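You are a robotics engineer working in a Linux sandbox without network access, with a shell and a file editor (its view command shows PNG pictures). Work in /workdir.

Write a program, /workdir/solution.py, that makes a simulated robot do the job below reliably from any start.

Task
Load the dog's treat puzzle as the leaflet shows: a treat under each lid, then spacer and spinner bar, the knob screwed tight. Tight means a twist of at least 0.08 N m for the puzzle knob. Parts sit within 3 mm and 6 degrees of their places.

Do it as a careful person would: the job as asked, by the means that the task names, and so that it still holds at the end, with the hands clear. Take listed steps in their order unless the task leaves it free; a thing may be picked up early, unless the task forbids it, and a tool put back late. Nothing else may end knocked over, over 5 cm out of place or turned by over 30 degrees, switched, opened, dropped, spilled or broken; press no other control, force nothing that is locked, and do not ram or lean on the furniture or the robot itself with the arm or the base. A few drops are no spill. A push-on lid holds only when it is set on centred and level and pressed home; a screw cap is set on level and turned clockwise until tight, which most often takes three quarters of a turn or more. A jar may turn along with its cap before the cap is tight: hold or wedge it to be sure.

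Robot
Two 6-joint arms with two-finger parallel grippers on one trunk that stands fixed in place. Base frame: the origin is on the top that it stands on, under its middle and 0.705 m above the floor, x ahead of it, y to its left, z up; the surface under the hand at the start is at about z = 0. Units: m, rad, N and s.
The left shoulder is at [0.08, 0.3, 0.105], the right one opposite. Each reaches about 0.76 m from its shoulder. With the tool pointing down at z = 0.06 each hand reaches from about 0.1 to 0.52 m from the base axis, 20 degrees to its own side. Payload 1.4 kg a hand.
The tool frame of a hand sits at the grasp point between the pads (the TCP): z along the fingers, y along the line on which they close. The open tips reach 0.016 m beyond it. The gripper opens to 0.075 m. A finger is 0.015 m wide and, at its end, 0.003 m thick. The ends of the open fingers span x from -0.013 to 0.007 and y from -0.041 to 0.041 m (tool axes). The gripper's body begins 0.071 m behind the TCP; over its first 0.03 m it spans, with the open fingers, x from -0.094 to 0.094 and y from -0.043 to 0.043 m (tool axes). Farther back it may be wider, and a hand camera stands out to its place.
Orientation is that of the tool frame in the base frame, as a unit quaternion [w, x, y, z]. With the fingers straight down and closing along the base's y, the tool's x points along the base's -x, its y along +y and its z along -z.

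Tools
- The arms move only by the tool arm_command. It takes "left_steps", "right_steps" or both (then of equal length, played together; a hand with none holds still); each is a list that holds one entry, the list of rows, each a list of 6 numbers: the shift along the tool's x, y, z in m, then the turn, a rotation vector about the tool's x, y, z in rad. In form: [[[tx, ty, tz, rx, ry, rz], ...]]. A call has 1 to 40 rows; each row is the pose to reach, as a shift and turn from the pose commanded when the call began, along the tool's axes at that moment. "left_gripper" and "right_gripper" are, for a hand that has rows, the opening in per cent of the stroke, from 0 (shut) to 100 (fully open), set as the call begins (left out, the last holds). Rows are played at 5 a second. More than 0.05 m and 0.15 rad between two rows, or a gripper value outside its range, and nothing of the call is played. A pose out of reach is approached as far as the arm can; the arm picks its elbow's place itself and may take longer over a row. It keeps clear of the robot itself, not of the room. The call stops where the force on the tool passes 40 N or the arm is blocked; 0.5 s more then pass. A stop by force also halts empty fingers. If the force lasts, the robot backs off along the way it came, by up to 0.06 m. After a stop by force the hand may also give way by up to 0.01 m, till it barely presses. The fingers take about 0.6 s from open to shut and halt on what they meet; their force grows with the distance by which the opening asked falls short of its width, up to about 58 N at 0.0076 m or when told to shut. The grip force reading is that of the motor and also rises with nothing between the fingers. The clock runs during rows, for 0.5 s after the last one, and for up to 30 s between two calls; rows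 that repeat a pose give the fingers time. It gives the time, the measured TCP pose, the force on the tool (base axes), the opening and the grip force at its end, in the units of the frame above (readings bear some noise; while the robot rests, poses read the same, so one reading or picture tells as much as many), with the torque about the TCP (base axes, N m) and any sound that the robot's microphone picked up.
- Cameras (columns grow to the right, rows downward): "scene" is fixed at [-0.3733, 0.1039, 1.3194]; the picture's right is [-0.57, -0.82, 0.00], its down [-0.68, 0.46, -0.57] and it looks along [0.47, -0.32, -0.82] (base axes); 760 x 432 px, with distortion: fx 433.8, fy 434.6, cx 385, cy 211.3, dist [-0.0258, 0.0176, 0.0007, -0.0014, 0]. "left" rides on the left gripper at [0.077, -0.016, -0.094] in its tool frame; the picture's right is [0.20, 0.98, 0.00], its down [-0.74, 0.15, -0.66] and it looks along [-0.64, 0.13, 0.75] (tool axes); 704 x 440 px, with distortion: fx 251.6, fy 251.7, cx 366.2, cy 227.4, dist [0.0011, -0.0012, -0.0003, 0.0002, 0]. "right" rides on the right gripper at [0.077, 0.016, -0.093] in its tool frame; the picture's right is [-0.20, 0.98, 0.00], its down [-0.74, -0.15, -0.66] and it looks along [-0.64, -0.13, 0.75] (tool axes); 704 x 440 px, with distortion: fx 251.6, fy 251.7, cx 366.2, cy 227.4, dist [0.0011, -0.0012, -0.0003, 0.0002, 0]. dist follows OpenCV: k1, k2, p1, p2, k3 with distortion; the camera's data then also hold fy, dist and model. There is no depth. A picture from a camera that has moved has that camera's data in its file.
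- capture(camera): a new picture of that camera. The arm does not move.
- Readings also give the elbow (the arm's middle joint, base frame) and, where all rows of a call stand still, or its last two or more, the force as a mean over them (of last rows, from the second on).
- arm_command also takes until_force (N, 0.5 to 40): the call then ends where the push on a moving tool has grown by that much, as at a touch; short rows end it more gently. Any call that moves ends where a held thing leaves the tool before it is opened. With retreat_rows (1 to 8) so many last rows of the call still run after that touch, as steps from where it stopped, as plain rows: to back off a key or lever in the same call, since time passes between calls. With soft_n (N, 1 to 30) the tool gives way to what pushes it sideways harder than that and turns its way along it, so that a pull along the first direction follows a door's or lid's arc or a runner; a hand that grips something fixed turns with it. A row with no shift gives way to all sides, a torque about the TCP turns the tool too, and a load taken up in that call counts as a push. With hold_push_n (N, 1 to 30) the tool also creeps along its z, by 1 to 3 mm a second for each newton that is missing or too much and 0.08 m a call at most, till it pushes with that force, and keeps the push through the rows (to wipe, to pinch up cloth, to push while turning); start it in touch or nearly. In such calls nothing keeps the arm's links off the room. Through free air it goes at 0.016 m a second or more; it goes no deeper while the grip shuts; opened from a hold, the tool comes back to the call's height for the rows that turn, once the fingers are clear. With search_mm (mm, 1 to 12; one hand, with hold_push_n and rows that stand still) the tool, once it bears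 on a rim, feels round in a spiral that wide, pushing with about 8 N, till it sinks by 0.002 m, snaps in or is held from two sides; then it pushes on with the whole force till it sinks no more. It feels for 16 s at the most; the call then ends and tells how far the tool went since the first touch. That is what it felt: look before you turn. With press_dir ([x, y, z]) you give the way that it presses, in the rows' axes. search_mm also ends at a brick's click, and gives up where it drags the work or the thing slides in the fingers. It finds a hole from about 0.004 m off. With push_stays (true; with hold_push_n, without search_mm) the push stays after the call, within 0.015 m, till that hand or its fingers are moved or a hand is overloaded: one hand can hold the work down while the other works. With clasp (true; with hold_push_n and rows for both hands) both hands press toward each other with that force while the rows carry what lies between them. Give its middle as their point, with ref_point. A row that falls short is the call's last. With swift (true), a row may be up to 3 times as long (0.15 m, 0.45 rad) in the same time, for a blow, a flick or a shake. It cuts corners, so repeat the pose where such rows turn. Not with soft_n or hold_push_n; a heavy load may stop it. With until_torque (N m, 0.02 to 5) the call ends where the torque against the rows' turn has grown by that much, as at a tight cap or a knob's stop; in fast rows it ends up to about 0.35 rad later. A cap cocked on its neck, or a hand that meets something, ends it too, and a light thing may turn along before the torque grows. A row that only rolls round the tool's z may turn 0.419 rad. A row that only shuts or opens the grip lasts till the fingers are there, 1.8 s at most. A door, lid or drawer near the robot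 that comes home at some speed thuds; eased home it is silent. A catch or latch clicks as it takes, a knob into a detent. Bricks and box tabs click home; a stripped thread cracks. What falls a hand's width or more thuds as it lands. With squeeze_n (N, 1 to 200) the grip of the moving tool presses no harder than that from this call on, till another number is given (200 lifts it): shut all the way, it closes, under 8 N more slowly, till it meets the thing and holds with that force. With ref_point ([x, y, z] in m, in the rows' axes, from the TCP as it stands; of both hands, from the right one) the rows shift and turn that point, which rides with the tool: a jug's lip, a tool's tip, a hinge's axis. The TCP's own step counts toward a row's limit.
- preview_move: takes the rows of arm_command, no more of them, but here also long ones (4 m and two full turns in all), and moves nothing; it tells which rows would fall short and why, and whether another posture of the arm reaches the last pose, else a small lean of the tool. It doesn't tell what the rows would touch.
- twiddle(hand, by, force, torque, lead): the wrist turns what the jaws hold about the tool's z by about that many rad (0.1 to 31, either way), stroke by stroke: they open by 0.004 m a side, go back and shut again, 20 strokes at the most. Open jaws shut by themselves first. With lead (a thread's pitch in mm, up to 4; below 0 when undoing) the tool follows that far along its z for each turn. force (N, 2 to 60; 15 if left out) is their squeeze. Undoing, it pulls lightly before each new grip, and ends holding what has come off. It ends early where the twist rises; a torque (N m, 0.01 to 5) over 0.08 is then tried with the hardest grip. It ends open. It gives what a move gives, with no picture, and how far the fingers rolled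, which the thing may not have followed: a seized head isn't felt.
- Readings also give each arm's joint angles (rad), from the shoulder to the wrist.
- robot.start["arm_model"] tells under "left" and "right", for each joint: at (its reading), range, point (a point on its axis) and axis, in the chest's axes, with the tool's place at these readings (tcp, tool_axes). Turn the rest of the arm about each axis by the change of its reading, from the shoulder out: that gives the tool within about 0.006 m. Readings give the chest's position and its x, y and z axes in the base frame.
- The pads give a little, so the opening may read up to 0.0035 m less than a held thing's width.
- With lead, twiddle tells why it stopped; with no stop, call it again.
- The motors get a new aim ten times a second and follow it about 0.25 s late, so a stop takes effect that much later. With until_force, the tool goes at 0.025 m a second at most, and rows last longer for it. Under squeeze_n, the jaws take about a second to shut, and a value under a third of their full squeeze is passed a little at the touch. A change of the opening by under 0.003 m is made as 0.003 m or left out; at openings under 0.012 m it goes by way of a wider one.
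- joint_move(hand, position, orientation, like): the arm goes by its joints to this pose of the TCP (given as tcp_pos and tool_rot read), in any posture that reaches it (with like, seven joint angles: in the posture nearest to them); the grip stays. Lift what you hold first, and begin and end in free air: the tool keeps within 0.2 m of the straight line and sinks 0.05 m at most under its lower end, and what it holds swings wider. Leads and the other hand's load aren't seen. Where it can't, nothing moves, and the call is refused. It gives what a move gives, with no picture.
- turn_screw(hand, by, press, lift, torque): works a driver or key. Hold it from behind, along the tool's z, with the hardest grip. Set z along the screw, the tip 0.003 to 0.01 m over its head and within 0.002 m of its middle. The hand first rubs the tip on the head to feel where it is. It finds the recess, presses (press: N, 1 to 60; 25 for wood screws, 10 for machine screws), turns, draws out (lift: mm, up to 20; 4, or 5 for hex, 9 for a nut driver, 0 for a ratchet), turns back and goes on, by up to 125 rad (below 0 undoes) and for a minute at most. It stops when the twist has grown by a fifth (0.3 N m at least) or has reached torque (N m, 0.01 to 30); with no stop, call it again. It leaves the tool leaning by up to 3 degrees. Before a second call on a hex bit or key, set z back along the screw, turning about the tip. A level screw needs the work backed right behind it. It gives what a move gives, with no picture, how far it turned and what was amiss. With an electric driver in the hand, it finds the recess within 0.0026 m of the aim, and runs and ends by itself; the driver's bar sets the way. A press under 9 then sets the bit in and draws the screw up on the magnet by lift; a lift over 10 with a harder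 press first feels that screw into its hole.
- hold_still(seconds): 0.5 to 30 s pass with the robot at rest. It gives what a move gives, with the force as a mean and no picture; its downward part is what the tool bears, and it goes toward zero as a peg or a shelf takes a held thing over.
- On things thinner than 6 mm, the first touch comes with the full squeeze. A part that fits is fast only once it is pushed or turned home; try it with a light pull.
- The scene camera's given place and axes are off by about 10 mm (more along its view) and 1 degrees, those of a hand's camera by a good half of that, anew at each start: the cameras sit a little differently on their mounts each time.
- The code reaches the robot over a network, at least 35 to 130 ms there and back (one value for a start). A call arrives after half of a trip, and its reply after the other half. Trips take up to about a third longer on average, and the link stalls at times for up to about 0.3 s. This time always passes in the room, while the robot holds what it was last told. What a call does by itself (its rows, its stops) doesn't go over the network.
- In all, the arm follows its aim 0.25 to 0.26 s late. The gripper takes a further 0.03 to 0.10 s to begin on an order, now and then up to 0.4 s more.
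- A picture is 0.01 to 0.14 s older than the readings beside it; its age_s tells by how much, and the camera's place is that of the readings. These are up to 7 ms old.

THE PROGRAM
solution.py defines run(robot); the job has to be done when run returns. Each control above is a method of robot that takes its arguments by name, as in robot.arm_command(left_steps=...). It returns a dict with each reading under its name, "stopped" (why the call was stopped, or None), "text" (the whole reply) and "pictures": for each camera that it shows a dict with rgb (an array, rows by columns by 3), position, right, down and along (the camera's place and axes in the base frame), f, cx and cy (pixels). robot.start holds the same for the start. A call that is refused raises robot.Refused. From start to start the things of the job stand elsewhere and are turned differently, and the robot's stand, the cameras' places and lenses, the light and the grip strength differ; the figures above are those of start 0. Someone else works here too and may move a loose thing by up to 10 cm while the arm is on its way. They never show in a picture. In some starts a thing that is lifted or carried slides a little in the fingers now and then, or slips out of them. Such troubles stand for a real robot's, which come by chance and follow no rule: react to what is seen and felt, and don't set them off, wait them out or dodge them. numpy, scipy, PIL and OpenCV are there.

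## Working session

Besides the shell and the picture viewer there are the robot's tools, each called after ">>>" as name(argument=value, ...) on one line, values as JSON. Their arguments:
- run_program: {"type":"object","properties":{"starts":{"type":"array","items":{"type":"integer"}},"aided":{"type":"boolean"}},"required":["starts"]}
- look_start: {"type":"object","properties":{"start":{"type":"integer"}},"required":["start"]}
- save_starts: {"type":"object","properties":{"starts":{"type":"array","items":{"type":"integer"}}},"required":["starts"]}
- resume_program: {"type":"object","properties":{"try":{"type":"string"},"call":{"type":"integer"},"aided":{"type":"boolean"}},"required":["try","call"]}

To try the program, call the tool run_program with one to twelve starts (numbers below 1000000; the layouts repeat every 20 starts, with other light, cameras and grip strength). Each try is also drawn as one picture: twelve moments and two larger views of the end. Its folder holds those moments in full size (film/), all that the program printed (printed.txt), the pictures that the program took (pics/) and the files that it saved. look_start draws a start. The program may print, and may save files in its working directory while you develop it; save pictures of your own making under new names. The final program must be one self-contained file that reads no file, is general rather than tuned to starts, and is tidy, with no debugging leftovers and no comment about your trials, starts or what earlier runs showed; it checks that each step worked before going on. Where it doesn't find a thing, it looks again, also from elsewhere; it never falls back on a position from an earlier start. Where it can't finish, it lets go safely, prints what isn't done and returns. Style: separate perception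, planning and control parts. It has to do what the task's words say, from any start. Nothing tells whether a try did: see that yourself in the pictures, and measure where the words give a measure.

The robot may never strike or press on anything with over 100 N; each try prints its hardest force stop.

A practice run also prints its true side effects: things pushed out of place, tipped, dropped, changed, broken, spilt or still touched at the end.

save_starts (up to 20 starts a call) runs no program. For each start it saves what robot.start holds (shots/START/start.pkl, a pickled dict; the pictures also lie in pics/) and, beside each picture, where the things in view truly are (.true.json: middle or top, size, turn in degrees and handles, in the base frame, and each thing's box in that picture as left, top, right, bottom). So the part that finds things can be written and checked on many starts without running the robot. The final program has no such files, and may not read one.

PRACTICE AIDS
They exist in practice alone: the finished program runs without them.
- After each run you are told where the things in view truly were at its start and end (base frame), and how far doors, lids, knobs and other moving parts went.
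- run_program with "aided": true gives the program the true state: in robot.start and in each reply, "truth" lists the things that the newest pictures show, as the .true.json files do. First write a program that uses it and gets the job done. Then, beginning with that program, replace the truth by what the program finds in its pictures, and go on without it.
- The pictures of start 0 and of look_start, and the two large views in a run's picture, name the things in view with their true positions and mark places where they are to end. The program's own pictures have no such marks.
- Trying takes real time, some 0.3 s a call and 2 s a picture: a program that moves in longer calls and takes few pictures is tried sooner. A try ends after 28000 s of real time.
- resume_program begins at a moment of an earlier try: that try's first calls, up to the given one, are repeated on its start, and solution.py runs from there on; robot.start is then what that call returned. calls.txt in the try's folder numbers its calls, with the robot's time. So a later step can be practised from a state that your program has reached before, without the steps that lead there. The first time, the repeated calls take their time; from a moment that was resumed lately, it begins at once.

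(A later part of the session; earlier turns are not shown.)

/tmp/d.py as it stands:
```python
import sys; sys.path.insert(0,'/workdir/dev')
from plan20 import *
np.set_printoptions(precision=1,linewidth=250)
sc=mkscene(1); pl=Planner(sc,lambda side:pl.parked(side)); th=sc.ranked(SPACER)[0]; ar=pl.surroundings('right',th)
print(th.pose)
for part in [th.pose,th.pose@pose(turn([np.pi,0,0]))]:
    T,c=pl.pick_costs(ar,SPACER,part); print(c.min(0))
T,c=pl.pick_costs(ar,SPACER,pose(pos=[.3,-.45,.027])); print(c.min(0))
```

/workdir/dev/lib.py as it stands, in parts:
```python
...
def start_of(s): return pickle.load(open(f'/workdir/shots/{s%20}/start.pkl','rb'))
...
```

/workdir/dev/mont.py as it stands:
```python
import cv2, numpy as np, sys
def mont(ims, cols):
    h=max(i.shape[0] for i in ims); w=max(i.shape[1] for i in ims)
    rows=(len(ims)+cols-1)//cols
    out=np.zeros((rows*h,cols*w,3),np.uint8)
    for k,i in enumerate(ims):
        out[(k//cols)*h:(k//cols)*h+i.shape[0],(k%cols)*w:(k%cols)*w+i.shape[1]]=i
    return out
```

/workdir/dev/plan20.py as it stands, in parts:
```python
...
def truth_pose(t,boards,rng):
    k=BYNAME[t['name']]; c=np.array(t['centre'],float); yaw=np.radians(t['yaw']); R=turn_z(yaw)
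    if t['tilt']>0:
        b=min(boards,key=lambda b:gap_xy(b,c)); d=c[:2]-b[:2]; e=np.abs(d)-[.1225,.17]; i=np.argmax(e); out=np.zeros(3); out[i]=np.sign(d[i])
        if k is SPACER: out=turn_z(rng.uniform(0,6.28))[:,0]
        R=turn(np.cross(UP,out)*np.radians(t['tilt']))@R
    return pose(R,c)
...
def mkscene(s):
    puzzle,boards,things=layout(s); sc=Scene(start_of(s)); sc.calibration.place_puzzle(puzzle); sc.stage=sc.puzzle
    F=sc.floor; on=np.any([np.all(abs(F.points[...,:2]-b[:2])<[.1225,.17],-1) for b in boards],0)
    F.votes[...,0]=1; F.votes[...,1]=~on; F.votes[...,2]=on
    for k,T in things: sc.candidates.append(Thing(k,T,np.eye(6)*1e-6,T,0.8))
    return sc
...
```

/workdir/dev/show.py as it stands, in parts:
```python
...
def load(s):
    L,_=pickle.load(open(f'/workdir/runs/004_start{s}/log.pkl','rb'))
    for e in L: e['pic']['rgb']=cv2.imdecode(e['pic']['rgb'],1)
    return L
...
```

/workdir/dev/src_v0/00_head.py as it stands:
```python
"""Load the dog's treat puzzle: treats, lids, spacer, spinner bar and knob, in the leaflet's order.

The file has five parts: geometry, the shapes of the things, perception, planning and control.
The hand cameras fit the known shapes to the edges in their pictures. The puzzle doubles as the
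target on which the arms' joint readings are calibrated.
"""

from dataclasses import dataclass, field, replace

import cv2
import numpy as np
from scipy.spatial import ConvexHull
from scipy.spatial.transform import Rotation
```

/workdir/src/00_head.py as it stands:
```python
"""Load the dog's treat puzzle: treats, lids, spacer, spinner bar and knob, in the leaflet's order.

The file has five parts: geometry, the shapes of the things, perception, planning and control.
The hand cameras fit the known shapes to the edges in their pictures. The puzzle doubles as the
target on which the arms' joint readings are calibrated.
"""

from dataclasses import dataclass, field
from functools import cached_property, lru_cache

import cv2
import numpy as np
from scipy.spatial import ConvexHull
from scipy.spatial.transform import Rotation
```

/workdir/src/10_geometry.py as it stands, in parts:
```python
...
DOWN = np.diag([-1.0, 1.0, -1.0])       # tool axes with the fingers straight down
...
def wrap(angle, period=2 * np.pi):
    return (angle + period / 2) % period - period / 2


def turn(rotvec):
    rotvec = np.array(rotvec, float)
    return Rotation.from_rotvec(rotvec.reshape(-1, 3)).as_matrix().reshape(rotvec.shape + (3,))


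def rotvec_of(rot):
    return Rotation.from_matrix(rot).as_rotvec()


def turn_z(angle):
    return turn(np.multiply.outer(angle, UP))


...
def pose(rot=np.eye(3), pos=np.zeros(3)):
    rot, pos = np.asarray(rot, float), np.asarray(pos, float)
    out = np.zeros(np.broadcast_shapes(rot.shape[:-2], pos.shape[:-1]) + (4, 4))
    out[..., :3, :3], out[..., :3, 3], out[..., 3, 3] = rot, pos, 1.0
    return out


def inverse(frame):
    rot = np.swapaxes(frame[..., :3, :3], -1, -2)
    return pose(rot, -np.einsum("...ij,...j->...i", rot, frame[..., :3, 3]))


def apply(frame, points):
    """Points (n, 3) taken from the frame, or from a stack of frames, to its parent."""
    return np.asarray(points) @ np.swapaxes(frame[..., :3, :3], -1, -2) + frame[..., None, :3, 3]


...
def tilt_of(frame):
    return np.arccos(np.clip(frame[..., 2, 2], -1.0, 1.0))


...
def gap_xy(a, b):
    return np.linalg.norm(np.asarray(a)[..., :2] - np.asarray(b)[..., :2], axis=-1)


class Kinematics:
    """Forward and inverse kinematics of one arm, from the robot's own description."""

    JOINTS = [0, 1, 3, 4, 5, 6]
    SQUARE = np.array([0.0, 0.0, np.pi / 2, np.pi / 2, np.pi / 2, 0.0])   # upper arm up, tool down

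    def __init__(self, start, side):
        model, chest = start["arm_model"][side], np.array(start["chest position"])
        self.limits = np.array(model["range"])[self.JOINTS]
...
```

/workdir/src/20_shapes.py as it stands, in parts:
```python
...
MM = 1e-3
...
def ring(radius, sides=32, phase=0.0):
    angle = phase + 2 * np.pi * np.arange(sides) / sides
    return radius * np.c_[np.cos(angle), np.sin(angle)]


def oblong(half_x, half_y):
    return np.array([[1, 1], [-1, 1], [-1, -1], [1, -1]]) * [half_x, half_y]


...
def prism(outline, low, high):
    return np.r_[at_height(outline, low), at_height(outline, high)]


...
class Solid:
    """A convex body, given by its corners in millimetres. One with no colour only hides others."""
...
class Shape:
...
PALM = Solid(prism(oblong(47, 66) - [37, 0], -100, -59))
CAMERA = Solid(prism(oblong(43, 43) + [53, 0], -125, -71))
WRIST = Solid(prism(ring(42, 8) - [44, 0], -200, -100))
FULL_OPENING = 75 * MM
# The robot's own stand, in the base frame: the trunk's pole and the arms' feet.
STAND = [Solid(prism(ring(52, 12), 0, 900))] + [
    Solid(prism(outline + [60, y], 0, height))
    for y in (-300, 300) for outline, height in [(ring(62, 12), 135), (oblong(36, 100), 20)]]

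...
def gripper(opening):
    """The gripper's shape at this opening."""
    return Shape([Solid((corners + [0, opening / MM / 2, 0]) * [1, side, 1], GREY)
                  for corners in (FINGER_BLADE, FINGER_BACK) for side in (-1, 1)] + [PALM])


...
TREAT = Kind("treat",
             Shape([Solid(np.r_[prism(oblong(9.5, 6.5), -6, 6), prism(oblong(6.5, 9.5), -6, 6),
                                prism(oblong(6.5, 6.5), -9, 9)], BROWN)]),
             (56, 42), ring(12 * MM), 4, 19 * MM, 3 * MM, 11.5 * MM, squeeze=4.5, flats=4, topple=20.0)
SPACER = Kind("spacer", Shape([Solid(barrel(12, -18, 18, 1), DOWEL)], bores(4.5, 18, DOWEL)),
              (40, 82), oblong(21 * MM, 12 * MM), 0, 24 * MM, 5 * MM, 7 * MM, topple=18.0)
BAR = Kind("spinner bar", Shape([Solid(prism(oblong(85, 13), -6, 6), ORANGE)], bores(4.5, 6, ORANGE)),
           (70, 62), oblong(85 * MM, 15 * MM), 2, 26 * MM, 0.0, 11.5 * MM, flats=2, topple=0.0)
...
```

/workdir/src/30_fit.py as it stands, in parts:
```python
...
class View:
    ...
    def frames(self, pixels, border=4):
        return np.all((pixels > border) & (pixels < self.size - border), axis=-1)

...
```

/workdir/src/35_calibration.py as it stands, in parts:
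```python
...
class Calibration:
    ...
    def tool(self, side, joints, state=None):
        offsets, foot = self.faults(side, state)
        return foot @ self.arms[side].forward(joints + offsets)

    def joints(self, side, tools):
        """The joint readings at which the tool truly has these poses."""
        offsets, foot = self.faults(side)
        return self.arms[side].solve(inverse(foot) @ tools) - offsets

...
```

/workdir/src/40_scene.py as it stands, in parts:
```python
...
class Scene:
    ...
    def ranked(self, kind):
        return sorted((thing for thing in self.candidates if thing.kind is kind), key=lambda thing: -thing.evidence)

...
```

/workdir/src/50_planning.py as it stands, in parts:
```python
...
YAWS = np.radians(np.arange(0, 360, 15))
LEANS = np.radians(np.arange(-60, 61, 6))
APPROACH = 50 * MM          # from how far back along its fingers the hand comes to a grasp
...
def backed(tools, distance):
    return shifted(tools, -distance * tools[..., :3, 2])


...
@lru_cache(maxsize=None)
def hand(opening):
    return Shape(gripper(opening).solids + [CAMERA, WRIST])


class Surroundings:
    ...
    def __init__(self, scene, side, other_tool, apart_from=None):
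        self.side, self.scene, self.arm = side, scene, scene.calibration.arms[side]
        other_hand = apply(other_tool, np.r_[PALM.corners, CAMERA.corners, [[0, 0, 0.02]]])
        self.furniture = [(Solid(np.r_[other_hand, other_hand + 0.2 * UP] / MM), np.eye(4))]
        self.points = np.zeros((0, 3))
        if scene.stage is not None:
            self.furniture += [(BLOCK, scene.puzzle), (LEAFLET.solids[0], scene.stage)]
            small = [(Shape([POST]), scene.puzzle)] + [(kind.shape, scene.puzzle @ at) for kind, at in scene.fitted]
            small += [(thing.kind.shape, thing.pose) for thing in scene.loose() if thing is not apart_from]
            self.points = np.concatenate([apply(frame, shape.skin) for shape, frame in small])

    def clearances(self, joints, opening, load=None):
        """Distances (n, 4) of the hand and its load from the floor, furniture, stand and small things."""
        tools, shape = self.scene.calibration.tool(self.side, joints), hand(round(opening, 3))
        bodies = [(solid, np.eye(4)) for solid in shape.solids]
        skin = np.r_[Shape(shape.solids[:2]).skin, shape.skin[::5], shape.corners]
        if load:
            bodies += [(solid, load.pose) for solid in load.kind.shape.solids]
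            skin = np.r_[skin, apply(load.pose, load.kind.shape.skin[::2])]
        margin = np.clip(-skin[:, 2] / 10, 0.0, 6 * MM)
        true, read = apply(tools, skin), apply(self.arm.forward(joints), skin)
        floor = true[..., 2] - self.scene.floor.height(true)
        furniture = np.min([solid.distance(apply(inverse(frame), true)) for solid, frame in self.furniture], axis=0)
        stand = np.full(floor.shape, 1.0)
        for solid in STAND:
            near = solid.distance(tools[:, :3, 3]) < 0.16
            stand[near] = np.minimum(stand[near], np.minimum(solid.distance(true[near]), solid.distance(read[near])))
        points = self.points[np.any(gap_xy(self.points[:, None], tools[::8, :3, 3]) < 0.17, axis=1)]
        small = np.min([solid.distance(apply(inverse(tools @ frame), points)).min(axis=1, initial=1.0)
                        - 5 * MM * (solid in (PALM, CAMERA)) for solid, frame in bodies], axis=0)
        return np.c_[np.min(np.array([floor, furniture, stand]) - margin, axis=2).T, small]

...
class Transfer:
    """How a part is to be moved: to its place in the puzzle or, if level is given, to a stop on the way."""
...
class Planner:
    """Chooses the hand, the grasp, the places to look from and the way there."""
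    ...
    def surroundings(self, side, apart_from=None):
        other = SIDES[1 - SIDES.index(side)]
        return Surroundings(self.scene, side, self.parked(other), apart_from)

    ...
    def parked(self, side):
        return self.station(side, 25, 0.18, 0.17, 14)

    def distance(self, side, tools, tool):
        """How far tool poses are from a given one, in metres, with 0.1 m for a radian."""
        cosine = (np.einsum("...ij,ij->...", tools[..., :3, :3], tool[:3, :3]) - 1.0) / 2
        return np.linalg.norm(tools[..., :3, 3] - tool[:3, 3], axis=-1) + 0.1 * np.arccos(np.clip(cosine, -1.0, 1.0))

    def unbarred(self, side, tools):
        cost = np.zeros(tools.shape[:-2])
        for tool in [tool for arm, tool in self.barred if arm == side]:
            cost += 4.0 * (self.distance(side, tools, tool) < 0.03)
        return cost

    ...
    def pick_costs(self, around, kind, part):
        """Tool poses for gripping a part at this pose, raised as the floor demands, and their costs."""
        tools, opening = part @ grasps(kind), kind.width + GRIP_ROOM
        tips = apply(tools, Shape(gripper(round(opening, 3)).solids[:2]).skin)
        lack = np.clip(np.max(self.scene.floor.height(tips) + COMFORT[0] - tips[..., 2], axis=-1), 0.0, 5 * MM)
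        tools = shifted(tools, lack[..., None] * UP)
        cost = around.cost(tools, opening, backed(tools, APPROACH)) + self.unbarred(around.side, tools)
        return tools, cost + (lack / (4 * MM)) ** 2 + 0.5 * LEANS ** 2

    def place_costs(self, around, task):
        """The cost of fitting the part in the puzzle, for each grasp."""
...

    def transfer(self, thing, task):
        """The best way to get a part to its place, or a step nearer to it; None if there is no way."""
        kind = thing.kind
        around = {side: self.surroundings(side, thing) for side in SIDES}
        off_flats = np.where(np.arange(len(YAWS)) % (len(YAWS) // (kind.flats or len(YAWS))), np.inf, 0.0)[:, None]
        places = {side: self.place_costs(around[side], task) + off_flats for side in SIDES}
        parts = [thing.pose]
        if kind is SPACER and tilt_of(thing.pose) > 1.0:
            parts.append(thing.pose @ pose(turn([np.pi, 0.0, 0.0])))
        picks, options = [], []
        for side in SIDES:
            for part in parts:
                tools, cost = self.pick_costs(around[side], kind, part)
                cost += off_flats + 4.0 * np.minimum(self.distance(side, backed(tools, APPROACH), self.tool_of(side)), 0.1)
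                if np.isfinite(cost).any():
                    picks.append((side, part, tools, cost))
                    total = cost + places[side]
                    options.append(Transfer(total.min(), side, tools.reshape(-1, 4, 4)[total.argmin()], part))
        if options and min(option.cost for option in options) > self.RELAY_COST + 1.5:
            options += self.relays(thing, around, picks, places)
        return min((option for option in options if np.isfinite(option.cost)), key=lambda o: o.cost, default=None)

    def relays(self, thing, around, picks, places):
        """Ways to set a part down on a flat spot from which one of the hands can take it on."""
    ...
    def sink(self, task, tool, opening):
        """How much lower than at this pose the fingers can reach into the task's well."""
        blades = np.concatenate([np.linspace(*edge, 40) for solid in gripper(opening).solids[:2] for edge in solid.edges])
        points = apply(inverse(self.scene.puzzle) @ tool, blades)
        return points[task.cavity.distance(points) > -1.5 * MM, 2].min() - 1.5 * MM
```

```bash
cd /workdir/dev && sed -i 's/\[.1225,.17\]/[.17,.1225]/g' plan20.py && python3 /tmp/d.py && python3 plan20.py
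```

```text
[[ 0.  -0.1 -1.   0.4]
 [-0.1  1.  -0.1 -0.3]
 [ 1.   0.1  0.   0. ]
 [ 0.   0.   0.   1. ]]
[3.  4.8 inf inf inf inf inf inf inf inf inf inf inf inf inf inf inf inf inf inf inf]
[inf inf inf inf inf inf inf inf inf inf inf inf inf inf inf inf inf inf inf inf inf]
[inf inf 4.8 3.1 1.8 1.2 0.8 0.4 0.2 0.1 0.1 0.1 0.2 0.4 0.7 1.  1.4 1.9 3.2 inf inf]
0 3.5s tre:r0.5(0) tre:r0.5(0) tre:r0.6(0) tre:r0.5(0) tri:r1.1(17) hex:l5.2(15)>(0.28,0.02,t0)r0.5(0) rou:l0.8(6) squ:l3.2(29) spa:r0.4(0) spi:l3.9(1)>(0.16,0.06,t0)r0.8(0) kno:r0.7(0)
1 3.9s tre:r0.6(0) tre:r0.5(0) tre:r0.5(0) tre:r0.5(0) tri:l0.7(6) hex:l3.0(14) rou:l0.5(0) squ:l2.1(10) spa:r9.1(36)>(0.36,-0.32,t11)r0.5(6) spi:l1.4(12) kno:r6.7(19)>(0.34,-0.42,t23)r0.5(0)
2 2.7s tre:r0.8(0) tre:r0.6(0) tre:r0.5(0) tre:r0.6(0) tri:l0.7(6) hex:l2.8(23) rou:l0.5(0) squ:l1.1(12) spa:r8.4(30)>(0.28,-0.50,t11)r0.5(6) spi:l1.6(12) kno:r0.7(0)
3 4.1s tre:r1.0(19) tre:r0.5(0) tre:r0.5(0) tre:r0.5(0) tri:r0.7(10) hex:l3.8(6)>(0.16,0.00,t0)r0.5(0) rou:r1.0(12) squ:r0.7(6) spa:r0.5(6) spi:l5.3(23)>(0.18,-0.02,t0)r0.9(0) kno:r4.7(29)>(0.32,-0.44,t11)r0.4(0)
4 2.0s tre:r0.6(0) tre:r0.5(0) tre:r0.5(0) tre:r0.5(0) tri:l0.8(6) hex:l3.5(23) rou:l0.5(0) squ:l1.0(12) spa:r0.5(6) spi:FAIL[0.54 0.22 0.02] kno:r6.5(8)>(0.32,-0.46,t23)r0.5(0)
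5 3.1s tre:r0.5(0) tre:r0.5(0) tre:r0.5(0) tre:r0.4(0) tri:r0.5(0) hex:l3.4(6)>(0.24,0.00,t0)r0.5(0) rou:r1.0(12) squ:r1.0(9) spa:r0.5(6) spi:FAIL[0.54 0.14 0.02] kno:r4.2(23)>(0.32,-0.44,t11)r0.4(0)
6 2.9s tre:r0.5(0) tre:r7.6(36)>(0.30,-0.46,t11)r0.5(0) tre:r0.5(0) tre:r1.3(17) tri:r1.5(17) hex:l3.6(0)>(0.28,0.00,t0)r0.5(0) rou:r1.0(12) squ:r0.7(10) spa:r0.5(6) spi:FAIL[0.55 0.07 0.02] kno:r3.8(17)>(0.32,-0.44,t5)r0.4(0)
7 2.6s tre:FAIL[ 0.15 -0.24  0.01] tre:r0.5(0) tre:r0.5(0) tre:r0.5(0) tri:l0.7(5) hex:l2.9(10) rou:l0.5(0) squ:l4.1(19) spa:r0.5(6) spi:l2.2(17) kno:r1.0(0)
8 2.3s tre:r0.6(0) tre:r0.5(0) tre:r0.5(0) tre:none tri:r1.0(11) hex:l3.3(0)>(0.26,0.02,t0)r0.5(0) rou:l0.8(6) squ:l3.2(29) spa:r0.4(0) spi:l3.8(29) kno:r0.4(0)
9 3.4s tre:r8.3(37)>(0.18,-0.50,t11)r0.5(0) tre:r0.4(0) tre:r0.5(0) tre:r0.5(6) tri:r1.1(12) hex:r2.5(23) rou:r0.9(12) squ:r3.9(12) spa:r0.4(0) spi:l4.4(12)>(0.16,0.04,t0)r0.9(0) kno:r1.1(0)
10 4.0s tre:r1.4(25) tre:r0.7(6) tre:r0.5(0) tre:r0.6(6) tri:r0.9(6) hex:l3.4(0)>(0.24,0.02,t0)r0.5(0) rou:l0.7(6) squ:r4.3(36) spa:r0.4(0) spi:l2.8(23) kno:r7.0(9)>(0.28,-0.50,t24)r0.4(0)
11 3.2s tre:r0.7(0) tre:r0.5(0) tre:r0.6(0) tre:r0.5(0) tri:l2.7(9) hex:l2.8(23) rou:l0.5(0) squ:l1.1(6) spa:r0.5(6) spi:l4.4(6)>(0.16,0.04,t0)r0.8(0) kno:r3.6(12)>(0.34,-0.42,t6)r0.5(0)
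12 4.1s tre:r0.5(0) tre:r10.6(38)>(0.18,-0.50,t17)r0.5(0) tre:r0.5(0) tre:r0.5(0) tri:l1.4(12) hex:l3.5(0)>(0.26,0.02,t0)r0.5(0) rou:l0.8(6) squ:r0.8(0) spa:r0.4(0) spi:l4.3(6)>(0.16,0.06,t0)r0.8(0) kno:r3.8(18)>(0.34,-0.44,t6)r0.4(0)
13 4.7s tre:r4.7(23) tre:l0.6(0) tre:FAIL[ 0.29 -0.12  0.01] tre:r0.5(6) tri:l0.5(0) hex:l6.8(27) rou:l0.5(0) squ:l0.6(0) spa:r1.0(12) spi:l0.8(6) kno:r3.4(0)>(0.12,-0.06,t0)l0.4(0)
14 2.0s tre:r0.8(0) tre:FAIL[ 0.27 -0.27  0.01] tre:r0.7(0) tre:r0.5(0) tri:l4.0(25) hex:l2.8(23) rou:l0.5(0) squ:l1.0(11) spa:r0.5(6) spi:FAIL[0.54 0.26 0.02] kno:r1.0(0)
15 2.4s tre:r1.3(27) tre:r0.5(0) tre:r0.9(12) tre:r0.5(0) tri:r3.7(20) hex:l3.5(0)>(0.26,0.02,t0)r0.5(0) rou:l0.8(6) squ:r2.0(23) spa:r0.4(0) spi:l3.8(30) kno:none
16 3.5s tre:r8.5(32)>(0.22,-0.50,t17)r0.5(0) tre:r2.4(6) tre:r0.5(0) tre:r0.5(6) tri:r1.6(13) hex:l3.3(0)>(0.24,0.02,t0)r0.5(0) rou:l0.7(6) squ:l3.1(30) spa:r0.4(0) spi:l2.8(23) kno:r0.9(0)
17 2.5s tre:r2.0(6) tre:r0.5(0) tre:r0.5(0) tre:none tri:l0.7(6) hex:l3.3(23) rou:l0.5(0) squ:l3.1(20) spa:r0.5(6) spi:l5.7(36) kno:r1.2(0)
18 2.8s tre:FAIL[ 0.14 -0.28  0.01] tre:r1.1(19) tre:r0.6(6) tre:r0.5(0) tri:l0.7(0) hex:l2.8(23) rou:l0.5(0) squ:l1.1(11) spa:r0.5(6) spi:l4.5(24) kno:r0.6(0)
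19 1.5s tre:r0.6(0) tre:r1.1(11) tre:FAIL[ 0.36 -0.26  0.01] tre:none tri:l0.7(6) hex:l2.8(23) rou:l0.5(0) squ:l1.0(12) spa:r0.5(6) spi:l1.1(12) kno:r1.2(0)
```

```bash
cd /workdir && python3 - <<'E'
def sub(f,a,b,n=1):
    s=open(f).read(); assert s.count(a)>=1,(f,a); open(f,'w').write(s.replace(a,b) if n==0 else s.replace(a,b,n))
sub('dev/plan20.py',"    if t['tilt']>0:","    if k is BAR: c[2]-=.002\n    if t['tilt']>0 and not (k is TREAT and t['tilt']>80):")
E
cat > /tmp/d.py <<'E'
import sys; sys.path.insert(0,'/workdir/dev')
from plan20 import *
np.set_printoptions(precision=1,linewidth=250)
for s in [4,14,5,6]:
  sc=mkscene(s); sc.candidates=sc.ranked(BAR); pl=Planner(sc,lambda side:pl.parked(side)); th=sc.ranked(BAR)[0]; ar=pl.surroundings('left',th)
  for roll in [0,-.2,.2]:
    T,c=pl.pick_costs(ar,BAR,th.pose@pose(turn([roll,0,0]))); print(s,roll,c[[0,12]].min(0)[5:])
    if s==4 and roll==0:
        q=sc.calibration.joints('left',T[0,12]); print(q, ar.clearances(q[None],.044)*1e3)
for s,p in [(7,[.146,-.243]),(18,[.144,-.284])]:
  sc=mkscene(s); pl=Planner(sc,lambda side:pl.parked(side)); th=min(sc.ranked(TREAT),key=lambda t:gap_xy(t.place,p)); ar=pl.surroundings('right',th)
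  T,c=pl.pick_costs(ar,TREAT,th.pose); print(s,c.min(1),LEANS[c.argmin(1)]*57.3)
E
python3 /tmp/d.py
```

```text
4 0 [inf inf inf inf inf inf inf inf inf inf inf inf inf inf inf inf]
[ 0.2  0.9  0.9  1.1  1.6 -0.1] [[  3.  -19.4 994.  995. ]]
4 -0.2 [inf inf inf inf inf inf inf 4.7 3.6 3.3 3.5 4.1 inf inf inf inf]
4 0.2 [inf inf inf inf inf inf inf inf inf inf inf inf inf inf inf inf]
14 0 [inf inf inf inf inf inf inf inf inf inf inf inf inf inf inf inf]
14 -0.2 [inf inf inf inf inf 1.6 2.2 4.1 inf inf inf inf inf inf inf inf]
14 0.2 [inf inf inf inf inf inf inf inf inf inf inf inf inf inf inf inf]
5 0 [inf inf inf inf inf inf inf inf inf inf inf inf inf inf inf inf]
5 -0.2 [inf inf inf inf inf inf inf inf inf inf inf inf inf inf inf inf]
5 0.2 [3.7 2.6 1.7 1.4 1.5 1.8 2.1 2.3 2.8 3.3 4.  4.8 5.7 inf inf inf]
6 0 [inf inf inf inf inf inf inf inf inf inf inf inf inf inf inf inf]
6 -0.2 [inf 3.  2.  1.6 1.8 2.1 2.4 2.5 2.9 3.5 4.2 5.2 inf inf inf inf]
6 0.2 [inf inf inf inf inf inf inf inf inf inf inf inf inf inf inf inf]
7 [inf inf inf inf inf inf inf inf inf inf inf inf inf inf inf inf inf inf inf inf inf inf inf inf] [-60. -60. -60. -60. -60. -60. -60. -60. -60. -60. -60. -60. -60. -60. -60. -60. -60. -60. -60. -60. -60. -60. -60. -60.]
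18 [inf inf inf inf inf inf inf inf inf inf inf inf inf inf inf inf inf inf inf inf inf inf inf inf] [-60. -60. -60. -60. -60. -60. -60. -60. -60. -60. -60. -60. -60. -60. -60. -60. -60. -60. -60. -60. -60. -60. -60. -60.]
```

```bash
cd /workdir && cat > dev/ex4.py <<'E'

import pickle,re
def m2q(R):
    q=Rotation.from_matrix(R).as_quat(); return [float(q[3]),float(q[0]),float(q[1]),float(q[2])]
def run(robot):
    out=[]
    for side in ['right','left']:
        k=Kinematics(robot.start,side); sg=1 if side=='left' else -1
        def at(az,r,z,tilt,roll,sl=0):
            Z=turn_z(np.radians(az)*sg); return pose(Z@turn([np.radians(sl),0,0])@turn([0,-np.radians(tilt),0])@turn_z(np.radians(roll))@DOWN,k.base+Z@[r,0,z])
        cmd=at(0,.22,.14,2,0); robot.joint_move(hand=side,position=cmd[:3,3].tolist(),orientation=m2q(cmd[:3,:3]))
        def pv(Ts,op):
            D=inverse(cmd)@np.array(Ts); t=robot.preview_move(**{side+'_steps':[np.c_[D[:,:3,3],rotvec_of(D[:,:3,:3])].tolist()]})['text']
            out.append(dict(side=side,T=np.array(Ts),text=t,op=op))
        for op in ([100,40] if side=='right' else [40]):
            robot.arm_command(**{side+'_steps':[[[0]*6]*3],side+'_gripper':op})
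            for az in ([-10] if op==100 or side=='left' else [-10,-35]):
              for tilt in ([0] if op==100 else [0,-12,-24] if side=='right' else [-12]):
                for roll in range(-105,106,15):
                    pv([at(az,r,.014,tilt,roll) for r in np.arange(.19,.04,-.004)],op)
        if side=='right':
            for z in [.04,.06,.08,.1]:
                for roll in [-45,0,45,90]: pv([at(-10,r,z,0,roll) for r in np.arange(.19,.04,-.004)],op)
        else:
            for r in [.2,.225,.26,.3]:
              for tilt in [0,20,35]:
                for roll in [0,30,60,90]: pv([at(az,r,.025,tilt,roll) for az in np.arange(-55,-114,-1.5)],op)
    pickle.dump(out,open('log.pkl','wb')); print(' '*1500)
E
cat src/00_head.py src/10_geometry.py dev/ex4.py > solution.py
```

```text
(no output)
```

>>> run_program(starts=[0])

```text
start 0: the program ran to its end; ended at 19 s after 189 calls; force stops 0; side effects: none; picture: runs/005_start0/film.png
truly, at the start (base frame, m): round lid middle [0.397, 0.13, 0.027], turned -90.0 degrees; dog treat middle [0.235, -0.508, 0.018], turned 61.0 degrees; square lid middle [0.317, 0.244, 0.027], turned -150.0 degrees; dog treat middle [0.227, -0.44, 0.018], turned -28.0 degrees; triangular lid middle [0.179, 0.157, 0.02], turned 121.0 degrees; dog treat middle [0.334, -0.457, 0.018], turned -71.0 degrees; hexagonal lid middle [0.559, 0.229, 0.023], turned 75.0 degrees; dog treat middle [0.371, -0.414, 0.018], turned -144.0 degrees; wooden spacer middle [0.364, -0.329, 0.018], turned 50.0 degrees; spinner bar middle [0.463, 0.309, 0.017], turned 108.0 degrees; puzzle knob middle [0.354, -0.627, 0.017], turned -78.0 degrees; puzzle lid board middle [0.377, 0.185, 0.005], turned -90.0 degrees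; treat puzzle middle [0.317, -0.16, 0.049], turned -90.0 degrees; puzzle leaflet middle [0.537, -0.16, 0.133], turned -90.0 degrees; dog treat board middle [0.377, -0.505, 0.005], turned -90.0 degrees; coffee pad middle [0.4, -0.725, 0.018], turned 0.0 degrees
truly, at the end (base frame, m): round lid middle [0.397, 0.13, 0.027], turned -90.0 degrees; dog treat middle [0.235, -0.508, 0.018], turned 61.0 degrees; square lid middle [0.317, 0.244, 0.027], turned -150.0 degrees; dog treat middle [0.227, -0.44, 0.018], turned -28.0 degrees; triangular lid middle [0.179, 0.157, 0.02], turned 121.0 degrees; dog treat middle [0.334, -0.457, 0.018], turned -71.0 degrees; hexagonal lid middle [0.559, 0.229, 0.023], turned 75.0 degrees; dog treat middle [0.371, -0.414, 0.018], turned -144.0 degrees; wooden spacer middle [0.364, -0.329, 0.018], turned 50.0 degrees; spinner bar middle [0.463, 0.309, 0.017], turned 108.0 degrees; puzzle knob middle [0.354, -0.627, 0.017], turned -78.0 degrees; treat puzzle middle [0.317, -0.16, 0.049], turned -90.0 degrees; puzzle lid board middle [0.377, 0.185, 0.005], turned -90.0 degrees; dog treat board middle [0.377, -0.505, 0.005], turned -90.0 degrees; puzzle leaflet middle [0.537, -0.16, 0.133], turned -90.0 degrees
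```

```bash
cd /workdir/dev && cat > an7.py <<'E'
from lib import *
import re
L=pickle.load(open('/workdir/runs/005_start0/log.pkl','rb')); K={s:Kinematics(start_of(0),s) for s in SIDES}
D=[]
for e in L:
    m=re.search(r'\(row (\d+): ([^;]*);',e['text']); e['i']=int(m.group(1))-1 if m else None; e['why']=m.group(2) if m else ''
    if m and 'body' in e['why'] and e['i']>0: D.append(e)
if __name__=='__main__':
  def show(a,b): print([ ('%d'%(1e3*gap_xy(e['T'][e['i']-1][:3,3],K[e['side']].base)) if e['i'] else str(e['i']))+('' if 'body' in e['why'] else '*'+e['why'][:7]) for e in L[a:b]])
  print(list(range(-105,106,15)))
  for i in range(7): show(15*i,15*i+15)
  for i in range(4): show(105+4*i,109+4*i)
  show(121,136)
  for i in range(12): print([( np.round(e['T'][e['i']-1][:2,3]*1e3).tolist() if e['i'] else e['i'],e['why'][-4:]) for e in L[136+4*i:140+4*i]])
E
python3 an7.py
```

```text
[-105, -90, -75, -60, -45, -30, -15, 0, 15, 30, 45, 60, 75, 90, 105]
['133', '129', '125', '113', '97', '109', '137', '165', '165', '154', '125', '113', '121', '125', '133']
['113', '109', '109', '101', '93', '109', '137', '165', '165', '154', '125', '97', '101', '101', '109']
['97', '93', '93', '85', '77', '65', '109', '137', '142', '133', '97', '85', '89', '89', '97']
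['81', '77', '77', '69', '61', '49', '85', '113', '117', '109', '77', '73', '77', '77', '81']
['113', '109', '109', '101', '93', '109', '137', '165', '165', '153', '125', '97', '105', '121', '133']
['97', '93', '89', '85', '77', '65', '109', '137', '141', '133', '97', '85', '97', '109', '117']
['81', '77', '77', '69', '61', '53', '85', '113', '117', '109', '77', '81', '89', '97', '105']
['97', '158', '113', '105']
['93', '146', '109', '105']
['89', '125', '89', '97']
['85', '105', '85', '89']
['97', '89', '89', '85', '97', '133', '142', '137', '109', '65', '77', '85', '89', '93', '97']
[([67.0, 100.0], 'body'), ([36.0, 101.0], 'body'), ([-0.0, 109.0], 'body'), ([-15.0, 114.0], 'body')]
[(0, 'body'), (None, ''), (None, ''), (None, '')]
[(0, 'body'), (None, ''), (None, ''), (None, '')]
[([74.0, 75.0], 'body'), ([50.0, 75.0], 'body'), ([33.0, 77.0], 'body'), ([27.0, 77.0], 'body')]
[([62.0, 75.0], 'body'), ([33.0, 77.0], 'body'), ([15.0, 79.0], 'body'), (None, '')]
[(0, 'body'), (None, ''), (None, ''), (None, '')]
[([83.0, 41.0], 'body'), ([69.0, 40.0], 'body'), ([69.0, 40.0], 'body'), ([103.0, 43.0], 'body')]
[([76.0, 40.0], 'body'), ([62.0, 40.0], 'body'), ([62.0, 40.0], 'body'), ([56.0, 40.0], 'body')]
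[([116.0, 46.0], 'body'), ([62.0, 40.0], 'body'), ([62.0, 40.0], 'body'), ([56.0, 40.0], 'body')]
[([86.0, 1.0], 'body'), ([78.0, 0.0], 'body'), ([110.0, 4.0], 'body'), ([94.0, 2.0], 'body')]
[([86.0, 1.0], 'body'), ([78.0, 0.0], 'body'), ([71.0, 0.0], 'body'), ([110.0, 4.0], 'body')]
[([86.0, 1.0], 'body'), ([78.0, 0.0], 'body'), ([71.0, 0.0], 'body'), ([63.0, -0.0], 'body')]
```

```bash
cd /workdir/dev && cat > an8.py <<'E'
from an7 import *
from scipy.optimize import least_squares
def pts(S):
    return np.concatenate([np.linspace(a,b,25) for a,b in S.edges])
def model(g,op,side):
    cx0,cx1,cy0,cy1,cz0,cz1,px0,px1,py,pz=g[:10]; sg=1 if side=='right' else -1
    cam=Solid([[x,y*sg,z] for x,z in [(cx0,cz0),(cx1,cz1),(cx1,-125),(cx0,-125)] for y in(cy0,cy1)])
    palm=Solid(prism(oblong((px1-px0)/2,py)+[(px1+px0)/2,0],-100,pz))
    return np.concatenate([pts(s) for s in gripper(op*.00075).solids[:4]+[cam,palm]])
def res(g,show=False):
    out=[]; M={}
    for e in D:
        key=e['op'],e['side']
        if key not in M: M[key]=model(g,*key)
        T=(e['T'][e['i']]+e['T'][e['i']-1])/2; P=apply(T,M[key])*1e3; b=K[e['side']].base*1e3
        d=min(np.maximum(gap_xy(P,b)-g[10],P[:,2]-g[11]).min(), (gap_xy(P,[0,0])-g[12]).min(), np.max(np.c_[abs(P[:,0]-b[0])-36,abs(P[:,1]-b[1])-100,P[:,2]-20],1).min()+5)
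        out.append(d)
    return np.array(out)
g0=np.array([20,96,-8,40,-71,-71,-94,10,45,-59,55,135,45.]); sd=np.array([20,10,10,10,10,10,5,10,15,8,15,30,15])
r=least_squares(lambda g:np.r_[res(g)/2,(g-g0)/sd],g0,diff_step=None,x_scale=sd,loss='soft_l1',max_nfev=25)
print(r.x); R=res(r.x); np.set_printoptions(precision=0)
for i in range(0,len(R),15): print(R[i:i+15])
E
python3 an8.py
```

```text
[  9.89 107.72  12.74  29.55 -54.83 -94.5  -84.86  10.95  52.54 -58.19  52.51 157.7   26.77]
[15. 12. 11.  9.  6. 14.  1.  5. -0. -0.  6.  9.  7.  8. 15.]
[ 3.  3.  2. -1.  3. 14.  1.  5. -0. -0.  6. -4. -6. -5. -1.]
[ 1.  0. -1. -3.  1. -4. -3. -1. -2.  1. -1. -3. -5. -4.  1.]
[ -0.  -1.  -2.  -6. -12. -21.  -2.   1.  -0.   3.  -0.  -2.  -2.  -1.  -0.]
[ 3.  3.  2. -1.  3. 14.  1.  5. -0. -0.  6. -4. -2. 15. 22.]
[ 1.  0. -5. -3.  1. -4. -3. -1. -2.  1. -1. -3.  3. 16. 20.]
[ -0.  -1.  -2.  -6. -12. -17.  -2.   1.  -0.   3.  -0.   6.  10.  19.  23.]
[  6.  -3.  -3.  -1.   3.  -6.  -6.  -1.  -0.   2. -11.  -9.   0.  10.   0.]
[-3.  1. -4. -5. -3. -1.  1. -2. -1. -3. -4.  1. -3. -5.  0.]
[  1.  -7. -10.  -8.  21.  -5.  -3.  -0.   1. -10. -10.   9.   3.  -2.   4.]
[-24.  -5.   3.   5.  11.  26.  14.  20.  22.   3.   4. -15.  -6.   3.  -3.]
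[ -4. -24.   3.   2.   4.  -8.]
```

```bash
cd /workdir/dev && sed -i '/^g0=/,$d' an8.py && cat >> an8.py <<'E'
np.set_printoptions(precision=0)
for g in [[10,96,4,37,-71,-71,-88,10,48,-59,54,150,35]]:
  R=res(np.array(g,float))
  for i in range(0,len(R),15): print(R[i:i+15])
E
python3 an8.py
```

```text
[14. 11.  9.  8.  7.  4. -1. 14.  9. -1. -3.  6.  5.  7. 14.]
[ 6.  6.  5.  2.  4.  4. -1. 14.  9. -1. -3. -8. -3. -2.  2.]
[  4.   3.   2.  -1.   1. -10. -10.   3.   2.  -4. -11.  -4.  -2.  -1.   4.]
[  3.   1.   0.  -8. -14. -22. -13.  -1.  -1.  -7. -12.  -4.   0.   1.   3.]
[ 6.  6.  5.  2.  4.  4. -1. 14.  9. -1. -3. -8.  1. 18. 26.]
[  4.   3.  -2.  -1.   1. -10. -10.   3.   2.  -4. -11.  -4.   6.  19.  23.]
[  3.   1.   0.  -8. -14. -18. -13.  -1.  -1.  -7. -12.   4.  12.  21.  25.]
[  7.   6. -12.   2.   4.  -6. -15.   2.   0.   1.   0.  -6.   3.  21.   3.]
[ -1.   4.  -1.  -2.  -4. -11.  -4.   2.   3. -10. -10.   1.  -1.  -2.   3.]
[  4. -14. -14. -12.  17.  -9.  -7.  -4.  -2. -18. -13.   6.  -1.  -6.  -5.]
[-26.  -9.  -0.   2.  -4.  32.  10.  15.  14.  -1.  -9. -30. -23.  -1.  -7.]
[-18. -26.  -1.  -2.  -3. -24.]
```

```bash
cd /workdir && python3 - <<'E'
def sub(f,a,b,n=1):
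    s=open(f).read(); assert s.count(a)>=1,(f,a); open(f,'w').write(s.replace(a,b) if n==0 else s.replace(a,b,n))
f='src/20_shapes.py'
sub(f,'''CAMERA = Solid(prism(oblong(43, 43) + [53, 0], -125, -71))
''','''BODY = Solid(prism(oblong(51, 49) - [41, 0], -100, -59))
CAMERAS = {side: Solid(prism(oblong(46, 19) + [56, y], -125, -71)) for side, y in [("left", -19), ("right", 19)]}
''')
sub(f,'Solid(prism(ring(52, 12), 0, 900))','Solid(prism(ring(42, 12), 0, 900))')
sub(f,'[(ring(62, 12), 135), (oblong(36, 100), 20)]','[(ring(50, 16), 150), (oblong(38, 102), 26)]')
f='src/50_planning.py'
sub(f,'''def hand(opening):
    return Shape(gripper(opening).solids + [CAMERA, WRIST])
''','''def hand(side, opening):
    return Shape(gripper(opening).solids[:4] + [BODY, CAMERAS[side], WRIST])


@lru_cache(maxsize=None)
def blades(opening):
    return Shape(gripper(opening).solids[:2])
''')
sub(f,"np.r_[PALM.corners, CAMERA.corners, [[0, 0, 0.02]]]","np.r_[PALM.corners, CAMERAS[side].corners, [[0, 0, 0.02]]]")
sub(f,'''        tools, shape = self.scene.calibration.tool(self.side, joints), hand(round(opening, 3))
        bodies = [(solid, np.eye(4)) for solid in shape.solids]
        skin = np.r_[Shape(shape.solids[:2]).skin, shape.skin[::5], shape.corners]
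''','''        tools, shape = self.scene.calibration.tool(self.side, joints), hand(self.side, round(opening, 3))
        bodies = [(solid, np.eye(4)) for solid in shape.solids]
        skin = np.r_[shape.skin[shape.skin[:, 2] > -15 * MM], shape.skin[::3], shape.corners]
''')
sub(f,"(solid in (PALM, CAMERA))","(solid in shape.solids[4:])")
sub(f,"tips = apply(tools, Shape(gripper(round(opening, 3)).solids[:2]).skin)","tips = apply(tools, blades(round(opening, 3)).corners)")
sub(f,'''        blades = np.concatenate([np.linspace(*edge, 40) for solid in gripper(opening).solids[:2] for edge in solid.edges])
        points = apply(inverse(self.scene.puzzle) @ tool, blades)
''','''        edges = [np.linspace(*edge, 60) for solid in blades(round(opening, 3)).solids for edge in solid.edges]
        points = apply(inverse(self.scene.puzzle) @ tool, np.concatenate(edges))
''')
sub(f,'''        off_flats = np.where(np.arange(len(YAWS)) % (len(YAWS) // (kind.flats or len(YAWS))), np.inf, 0.0)[:, None]
        places = {side: self.place_costs(around[side], task) + off_flats for side in SIDES}
        parts = [thing.pose]
        if kind is SPACER and tilt_of(thing.pose) > 1.0:
            parts.append(thing.pose @ pose(turn([np.pi, 0.0, 0.0])))
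        picks, options = [], []
        for side in SIDES:
            for part in parts:
                tools, cost = self.pick_costs(around[side], kind, part)
                cost += off_flats + 4.0 * np.minimum(self.distance(side, backed(tools, APPROACH), self.tool_of(side)), 0.1)
                if np.isfinite(cost).any():
                    picks.append((side, part, tools, cost))
                    total = cost + places[side]
                    options.append(Transfer(total.min(), side, tools.reshape(-1, 4, 4)[total.argmin()], part))
        if options and min(option.cost for option in options) > self.RELAY_COST + 1.5:
            options += self.relays(thing, around, picks, places)
''','''        places = {side: self.place_costs(around[side], task) for side in SIDES}
        picks, options = [], []
        for side in SIDES:
            for part, awry in self.ways_to_take(thing):
                tools, cost = self.pick_costs(around[side], kind, part)
                cost += awry + 4.0 * np.minimum(pose_gap(backed(tools, APPROACH), self.tool_of(side)), 0.1)
                if np.isfinite(cost).any():
                    picks.append((side, part, tools, cost))
                    total = cost + places[side] + 2.0 * awry
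                    options.append(Transfer(total.min(), side, tools.reshape(-1, 4, 4)[total.argmin()], part))
        if options and min(option.cost for option in options) > self.RELAY_COST + 1.5:
            options += self.relays(thing, around, picks, places)
''')
sub(f,'''    def transfer(self''','''    def ways_to_take(self, thing):
        """Poses that a part may be treated as having, each with a cost for how far it is from the true one."""
        ways = [(thing.pose, 0.0)]
        if thing.kind is SPACER and tilt_of(thing.pose) > 1.0:
            ways.append((thing.pose @ pose(turn([np.pi, 0.0, 0.0])), 0.0))
        if thing.kind is BAR:
            ways += [(thing.pose @ pose(turn([roll, 0.0, 0.0])), 4.0) for roll in (-0.17, 0.17)]
        return ways

    def transfer(self''')
sub(f,'''        return tools, cost + (lack / (4 * MM)) ** 2 + 0.5 * LEANS ** 2''','''        if kind.flats:
            askew = np.abs(wrap(YAWS, 2 * np.pi / kind.flats))[:, None]
            cost += np.where(askew < 0.01, 0.0, 1.5 + 3.0 * askew if kind is TREAT else np.inf)
        return tools, cost + (lack / (4 * MM)) ** 2 + 0.5 * LEANS ** 2''')
sub(f,'''    def distance(self, side, tools, tool):
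        """How far tool poses are from a given one, in metres, with 0.1 m for a radian."""
        cosine = (np.einsum("...ij,ij->...", tools[..., :3, :3], tool[:3, :3]) - 1.0) / 2
        return np.linalg.norm(tools[..., :3, 3] - tool[:3, 3], axis=-1) + 0.1 * np.arccos(np.clip(cosine, -1.0, 1.0))

''','')
sub(f,'self.distance(side, ','pose_gap(',0)
sub('src/10_geometry.py','''class Kinematics''','''def pose_gap(frames, frame):
    """How far poses are from a given one, in metres, with 0.1 m for a radian."""
    cosine = (np.einsum("...ij,ij->...", frames[..., :3, :3], frame[:3, :3]) - 1.0) / 2
    return np.linalg.norm(frames[..., :3, 3] - frame[:3, 3], axis=-1) + 0.1 * np.arccos(np.clip(cosine, -1.0, 1.0))


class Kinematics''')
E
cd dev; python3 /tmp/d.py | tail -2; python3 plan20.py
```

```text
7 [inf inf inf 6.4 3.7 2.5 0.1 2.5 inf inf inf inf inf inf 4.  4.6 6.  inf inf inf inf inf inf inf] [-60. -60. -60.   6. -24. -12.   0.   0. -60. -60. -60. -60. -60. -60.  -6. -24.   0. -60. -60. -60. -60. -60. -60. -60.]
18 [inf inf inf inf inf inf inf inf inf 5.2 3.7 2.7 inf inf inf inf inf inf inf inf inf inf inf inf] [-60. -60. -60. -60. -60. -60. -60. -60. -60. -30. -24. -12. -60. -60. -60. -60. -60. -60. -60. -60. -60. -60. -60. -60.]
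0 3.6s tre:r0.5(0) tre:r0.5(0) tre:r0.6(0) tre:r0.5(0) tri:r1.1(17) hex:l5.2(15)>(0.28,0.02,t0)r0.5(0) rou:l0.8(6) squ:l2.9(29) spa:r0.4(0) spi:l4.2(1)>(0.20,0.02,t0)r0.9(0) kno:r0.7(0)
1 3.5s tre:r0.6(0) tre:r0.5(0) tre:r0.5(0) tre:r0.5(0) tri:l0.7(6) hex:l2.2(6) rou:l0.5(0) squ:l1.3(13) spa:r9.1(36)>(0.36,-0.32,t11)r0.5(6) spi:l1.5(12) kno:r6.7(19)>(0.34,-0.42,t23)r0.5(0)
2 2.7s tre:r0.8(0) tre:r0.6(0) tre:r0.5(0) tre:r0.6(0) tri:l0.7(6) hex:l2.1(23) rou:l0.5(0) squ:l1.0(12) spa:r8.0(30)>(0.36,-0.24,t17)r0.5(6) spi:l1.8(12) kno:r0.7(0)
3 3.7s tre:r1.0(19) tre:r0.5(0) tre:r0.5(0) tre:r0.5(0) tri:r0.7(10) hex:l3.8(6)>(0.12,0.04,t0)r0.5(0) rou:r1.0(12) squ:r0.7(6) spa:r0.5(6) spi:l6.4(23)>(0.32,0.10,t0)r1.7(12) kno:r4.7(29)>(0.32,-0.44,t11)r0.4(0)
4 2.8s tre:r0.6(0) tre:r0.5(0) tre:r0.5(0) tre:r0.5(0) tri:l0.7(0) hex:l2.4(17) rou:l0.5(0) squ:l1.0(12) spa:r0.5(6) spi:l4.7(23) kno:r6.5(8)>(0.32,-0.46,t23)r0.5(0)
5 3.9s tre:r0.5(0) tre:r0.5(0) tre:r0.5(0) tre:r0.4(0) tri:r0.5(0) hex:l3.4(6)>(0.24,0.00,t0)r0.5(0) rou:r1.0(12) squ:r1.0(9) spa:r0.5(6) spi:l9.7(11)>(0.32,0.10,t0)r1.7(12) kno:r4.2(23)>(0.32,-0.44,t11)r0.4(0)
6 2.5s tre:r0.5(0) tre:r0.5(0) tre:r0.5(0) tre:r1.3(17) tri:r1.4(17) hex:l3.6(0)>(0.28,0.00,t0)r0.5(0) rou:r1.0(12) squ:r0.7(10) spa:r0.5(6) spi:FAIL[0.55 0.07 0.02] kno:r3.8(17)>(0.32,-0.44,t5)r0.4(0)
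7 1.6s tre:r0.6(0) tre:r0.5(0) tre:r0.5(0) tre:r0.5(0) tri:l0.7(5) hex:l2.3(3) rou:l0.5(0) squ:l1.9(22) spa:r0.5(6) spi:l2.5(17) kno:r1.0(0)
8 3.4s tre:r0.6(0) tre:r0.5(0) tre:r0.5(0) tre:none tri:r1.0(11) hex:l3.3(0)>(0.26,0.02,t0)r0.5(0) rou:l0.8(6) squ:l2.9(29) spa:r0.4(0) spi:l4.2(0)>(0.20,0.02,t0)r0.9(0) kno:r0.4(0)
9 2.3s tre:r0.6(0) tre:r0.4(0) tre:r0.5(0) tre:r0.5(0) tri:r1.1(12) hex:r2.5(23) rou:r0.9(12) squ:r0.6(0) spa:r0.4(0) spi:l5.2(12)>(0.32,0.10,t0)r1.7(12) kno:r1.1(0)
10 2.9s tre:r1.4(25) tre:r0.7(6) tre:r0.5(0) tre:r0.5(0) tri:r0.9(6) hex:l3.4(0)>(0.24,0.02,t0)r0.5(0) rou:l0.7(6) squ:r2.7(23) spa:r0.4(0) spi:l3.2(23) kno:r7.0(9)>(0.28,-0.50,t24)r0.4(0)
11 2.8s tre:r0.7(0) tre:r0.5(0) tre:r0.6(0) tre:r0.5(0) tri:l0.9(14) hex:l2.0(23) rou:l0.5(0) squ:l1.1(6) spa:r0.5(6) spi:l4.5(6)>(0.40,0.32,t0)l1.3(12) kno:r3.6(12)>(0.34,-0.42,t6)r0.5(0)
12 3.6s tre:r0.5(0) tre:r0.5(0) tre:r0.5(0) tre:r0.5(0) tri:r1.4(17) hex:l3.5(0)>(0.26,0.02,t0)r0.5(0) rou:l0.8(6) squ:r0.7(6) spa:r0.4(0) spi:l4.5(6)>(0.20,0.02,t0)r0.9(0) kno:r3.8(18)>(0.34,-0.44,t6)r0.4(0)
13 2.8s tre:r2.2(12) tre:r0.5(0) tre:r1.0(12) tre:r0.5(0) tri:l0.5(0) hex:l2.1(8) rou:l0.5(0) squ:l0.5(0) spa:r1.0(12) spi:l0.9(6) kno:r3.4(0)>(0.12,-0.06,t0)l0.4(0)
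14 2.7s tre:r0.8(0) tre:r0.8(0) tre:r0.7(0) tre:r0.5(0) tri:l1.0(19) hex:l2.0(23) rou:l0.5(0) squ:l1.0(11) spa:r0.5(6) spi:l9.3(9)>(0.40,0.30,t0)l1.3(12) kno:r1.0(0)
15 3.4s tre:r1.3(27) tre:r0.5(0) tre:r0.9(12) tre:r0.5(0) tri:l1.3(5) hex:l3.5(0)>(0.26,0.02,t0)r0.5(0) rou:l0.8(6) squ:r2.0(23) spa:r0.4(0) spi:l4.2(0)>(0.20,0.02,t0)r0.9(0) kno:none
16 3.0s tre:r0.5(0) tre:r0.5(0) tre:r0.5(0) tre:r0.5(0) tri:l1.2(6) hex:l3.3(0)>(0.24,0.02,t0)r0.5(0) rou:l0.7(6) squ:l2.9(30) spa:r0.4(0) spi:l3.2(23) kno:r0.9(0)
17 1.6s tre:r0.6(0) tre:r0.5(0) tre:r0.5(0) tre:none tri:l0.7(6) hex:l2.3(18) rou:l0.5(0) squ:l1.3(16) spa:r0.5(6) spi:l3.9(30) kno:r1.2(0)
18 3.0s tre:r4.0(5) tre:r1.0(21) tre:r0.6(6) tre:r0.5(0) tri:l0.7(0) hex:l2.1(23) rou:l0.5(0) squ:l1.1(11) spa:r0.5(6) spi:l1.9(12) kno:r0.6(0)
19 1.5s tre:r0.6(0) tre:r1.1(11) tre:r0.5(0) tre:none tri:l0.7(6) hex:l2.0(23) rou:l0.5(0) squ:l1.0(12) spa:r0.5(6) spi:l1.3(12) kno:r1.2(0)
```

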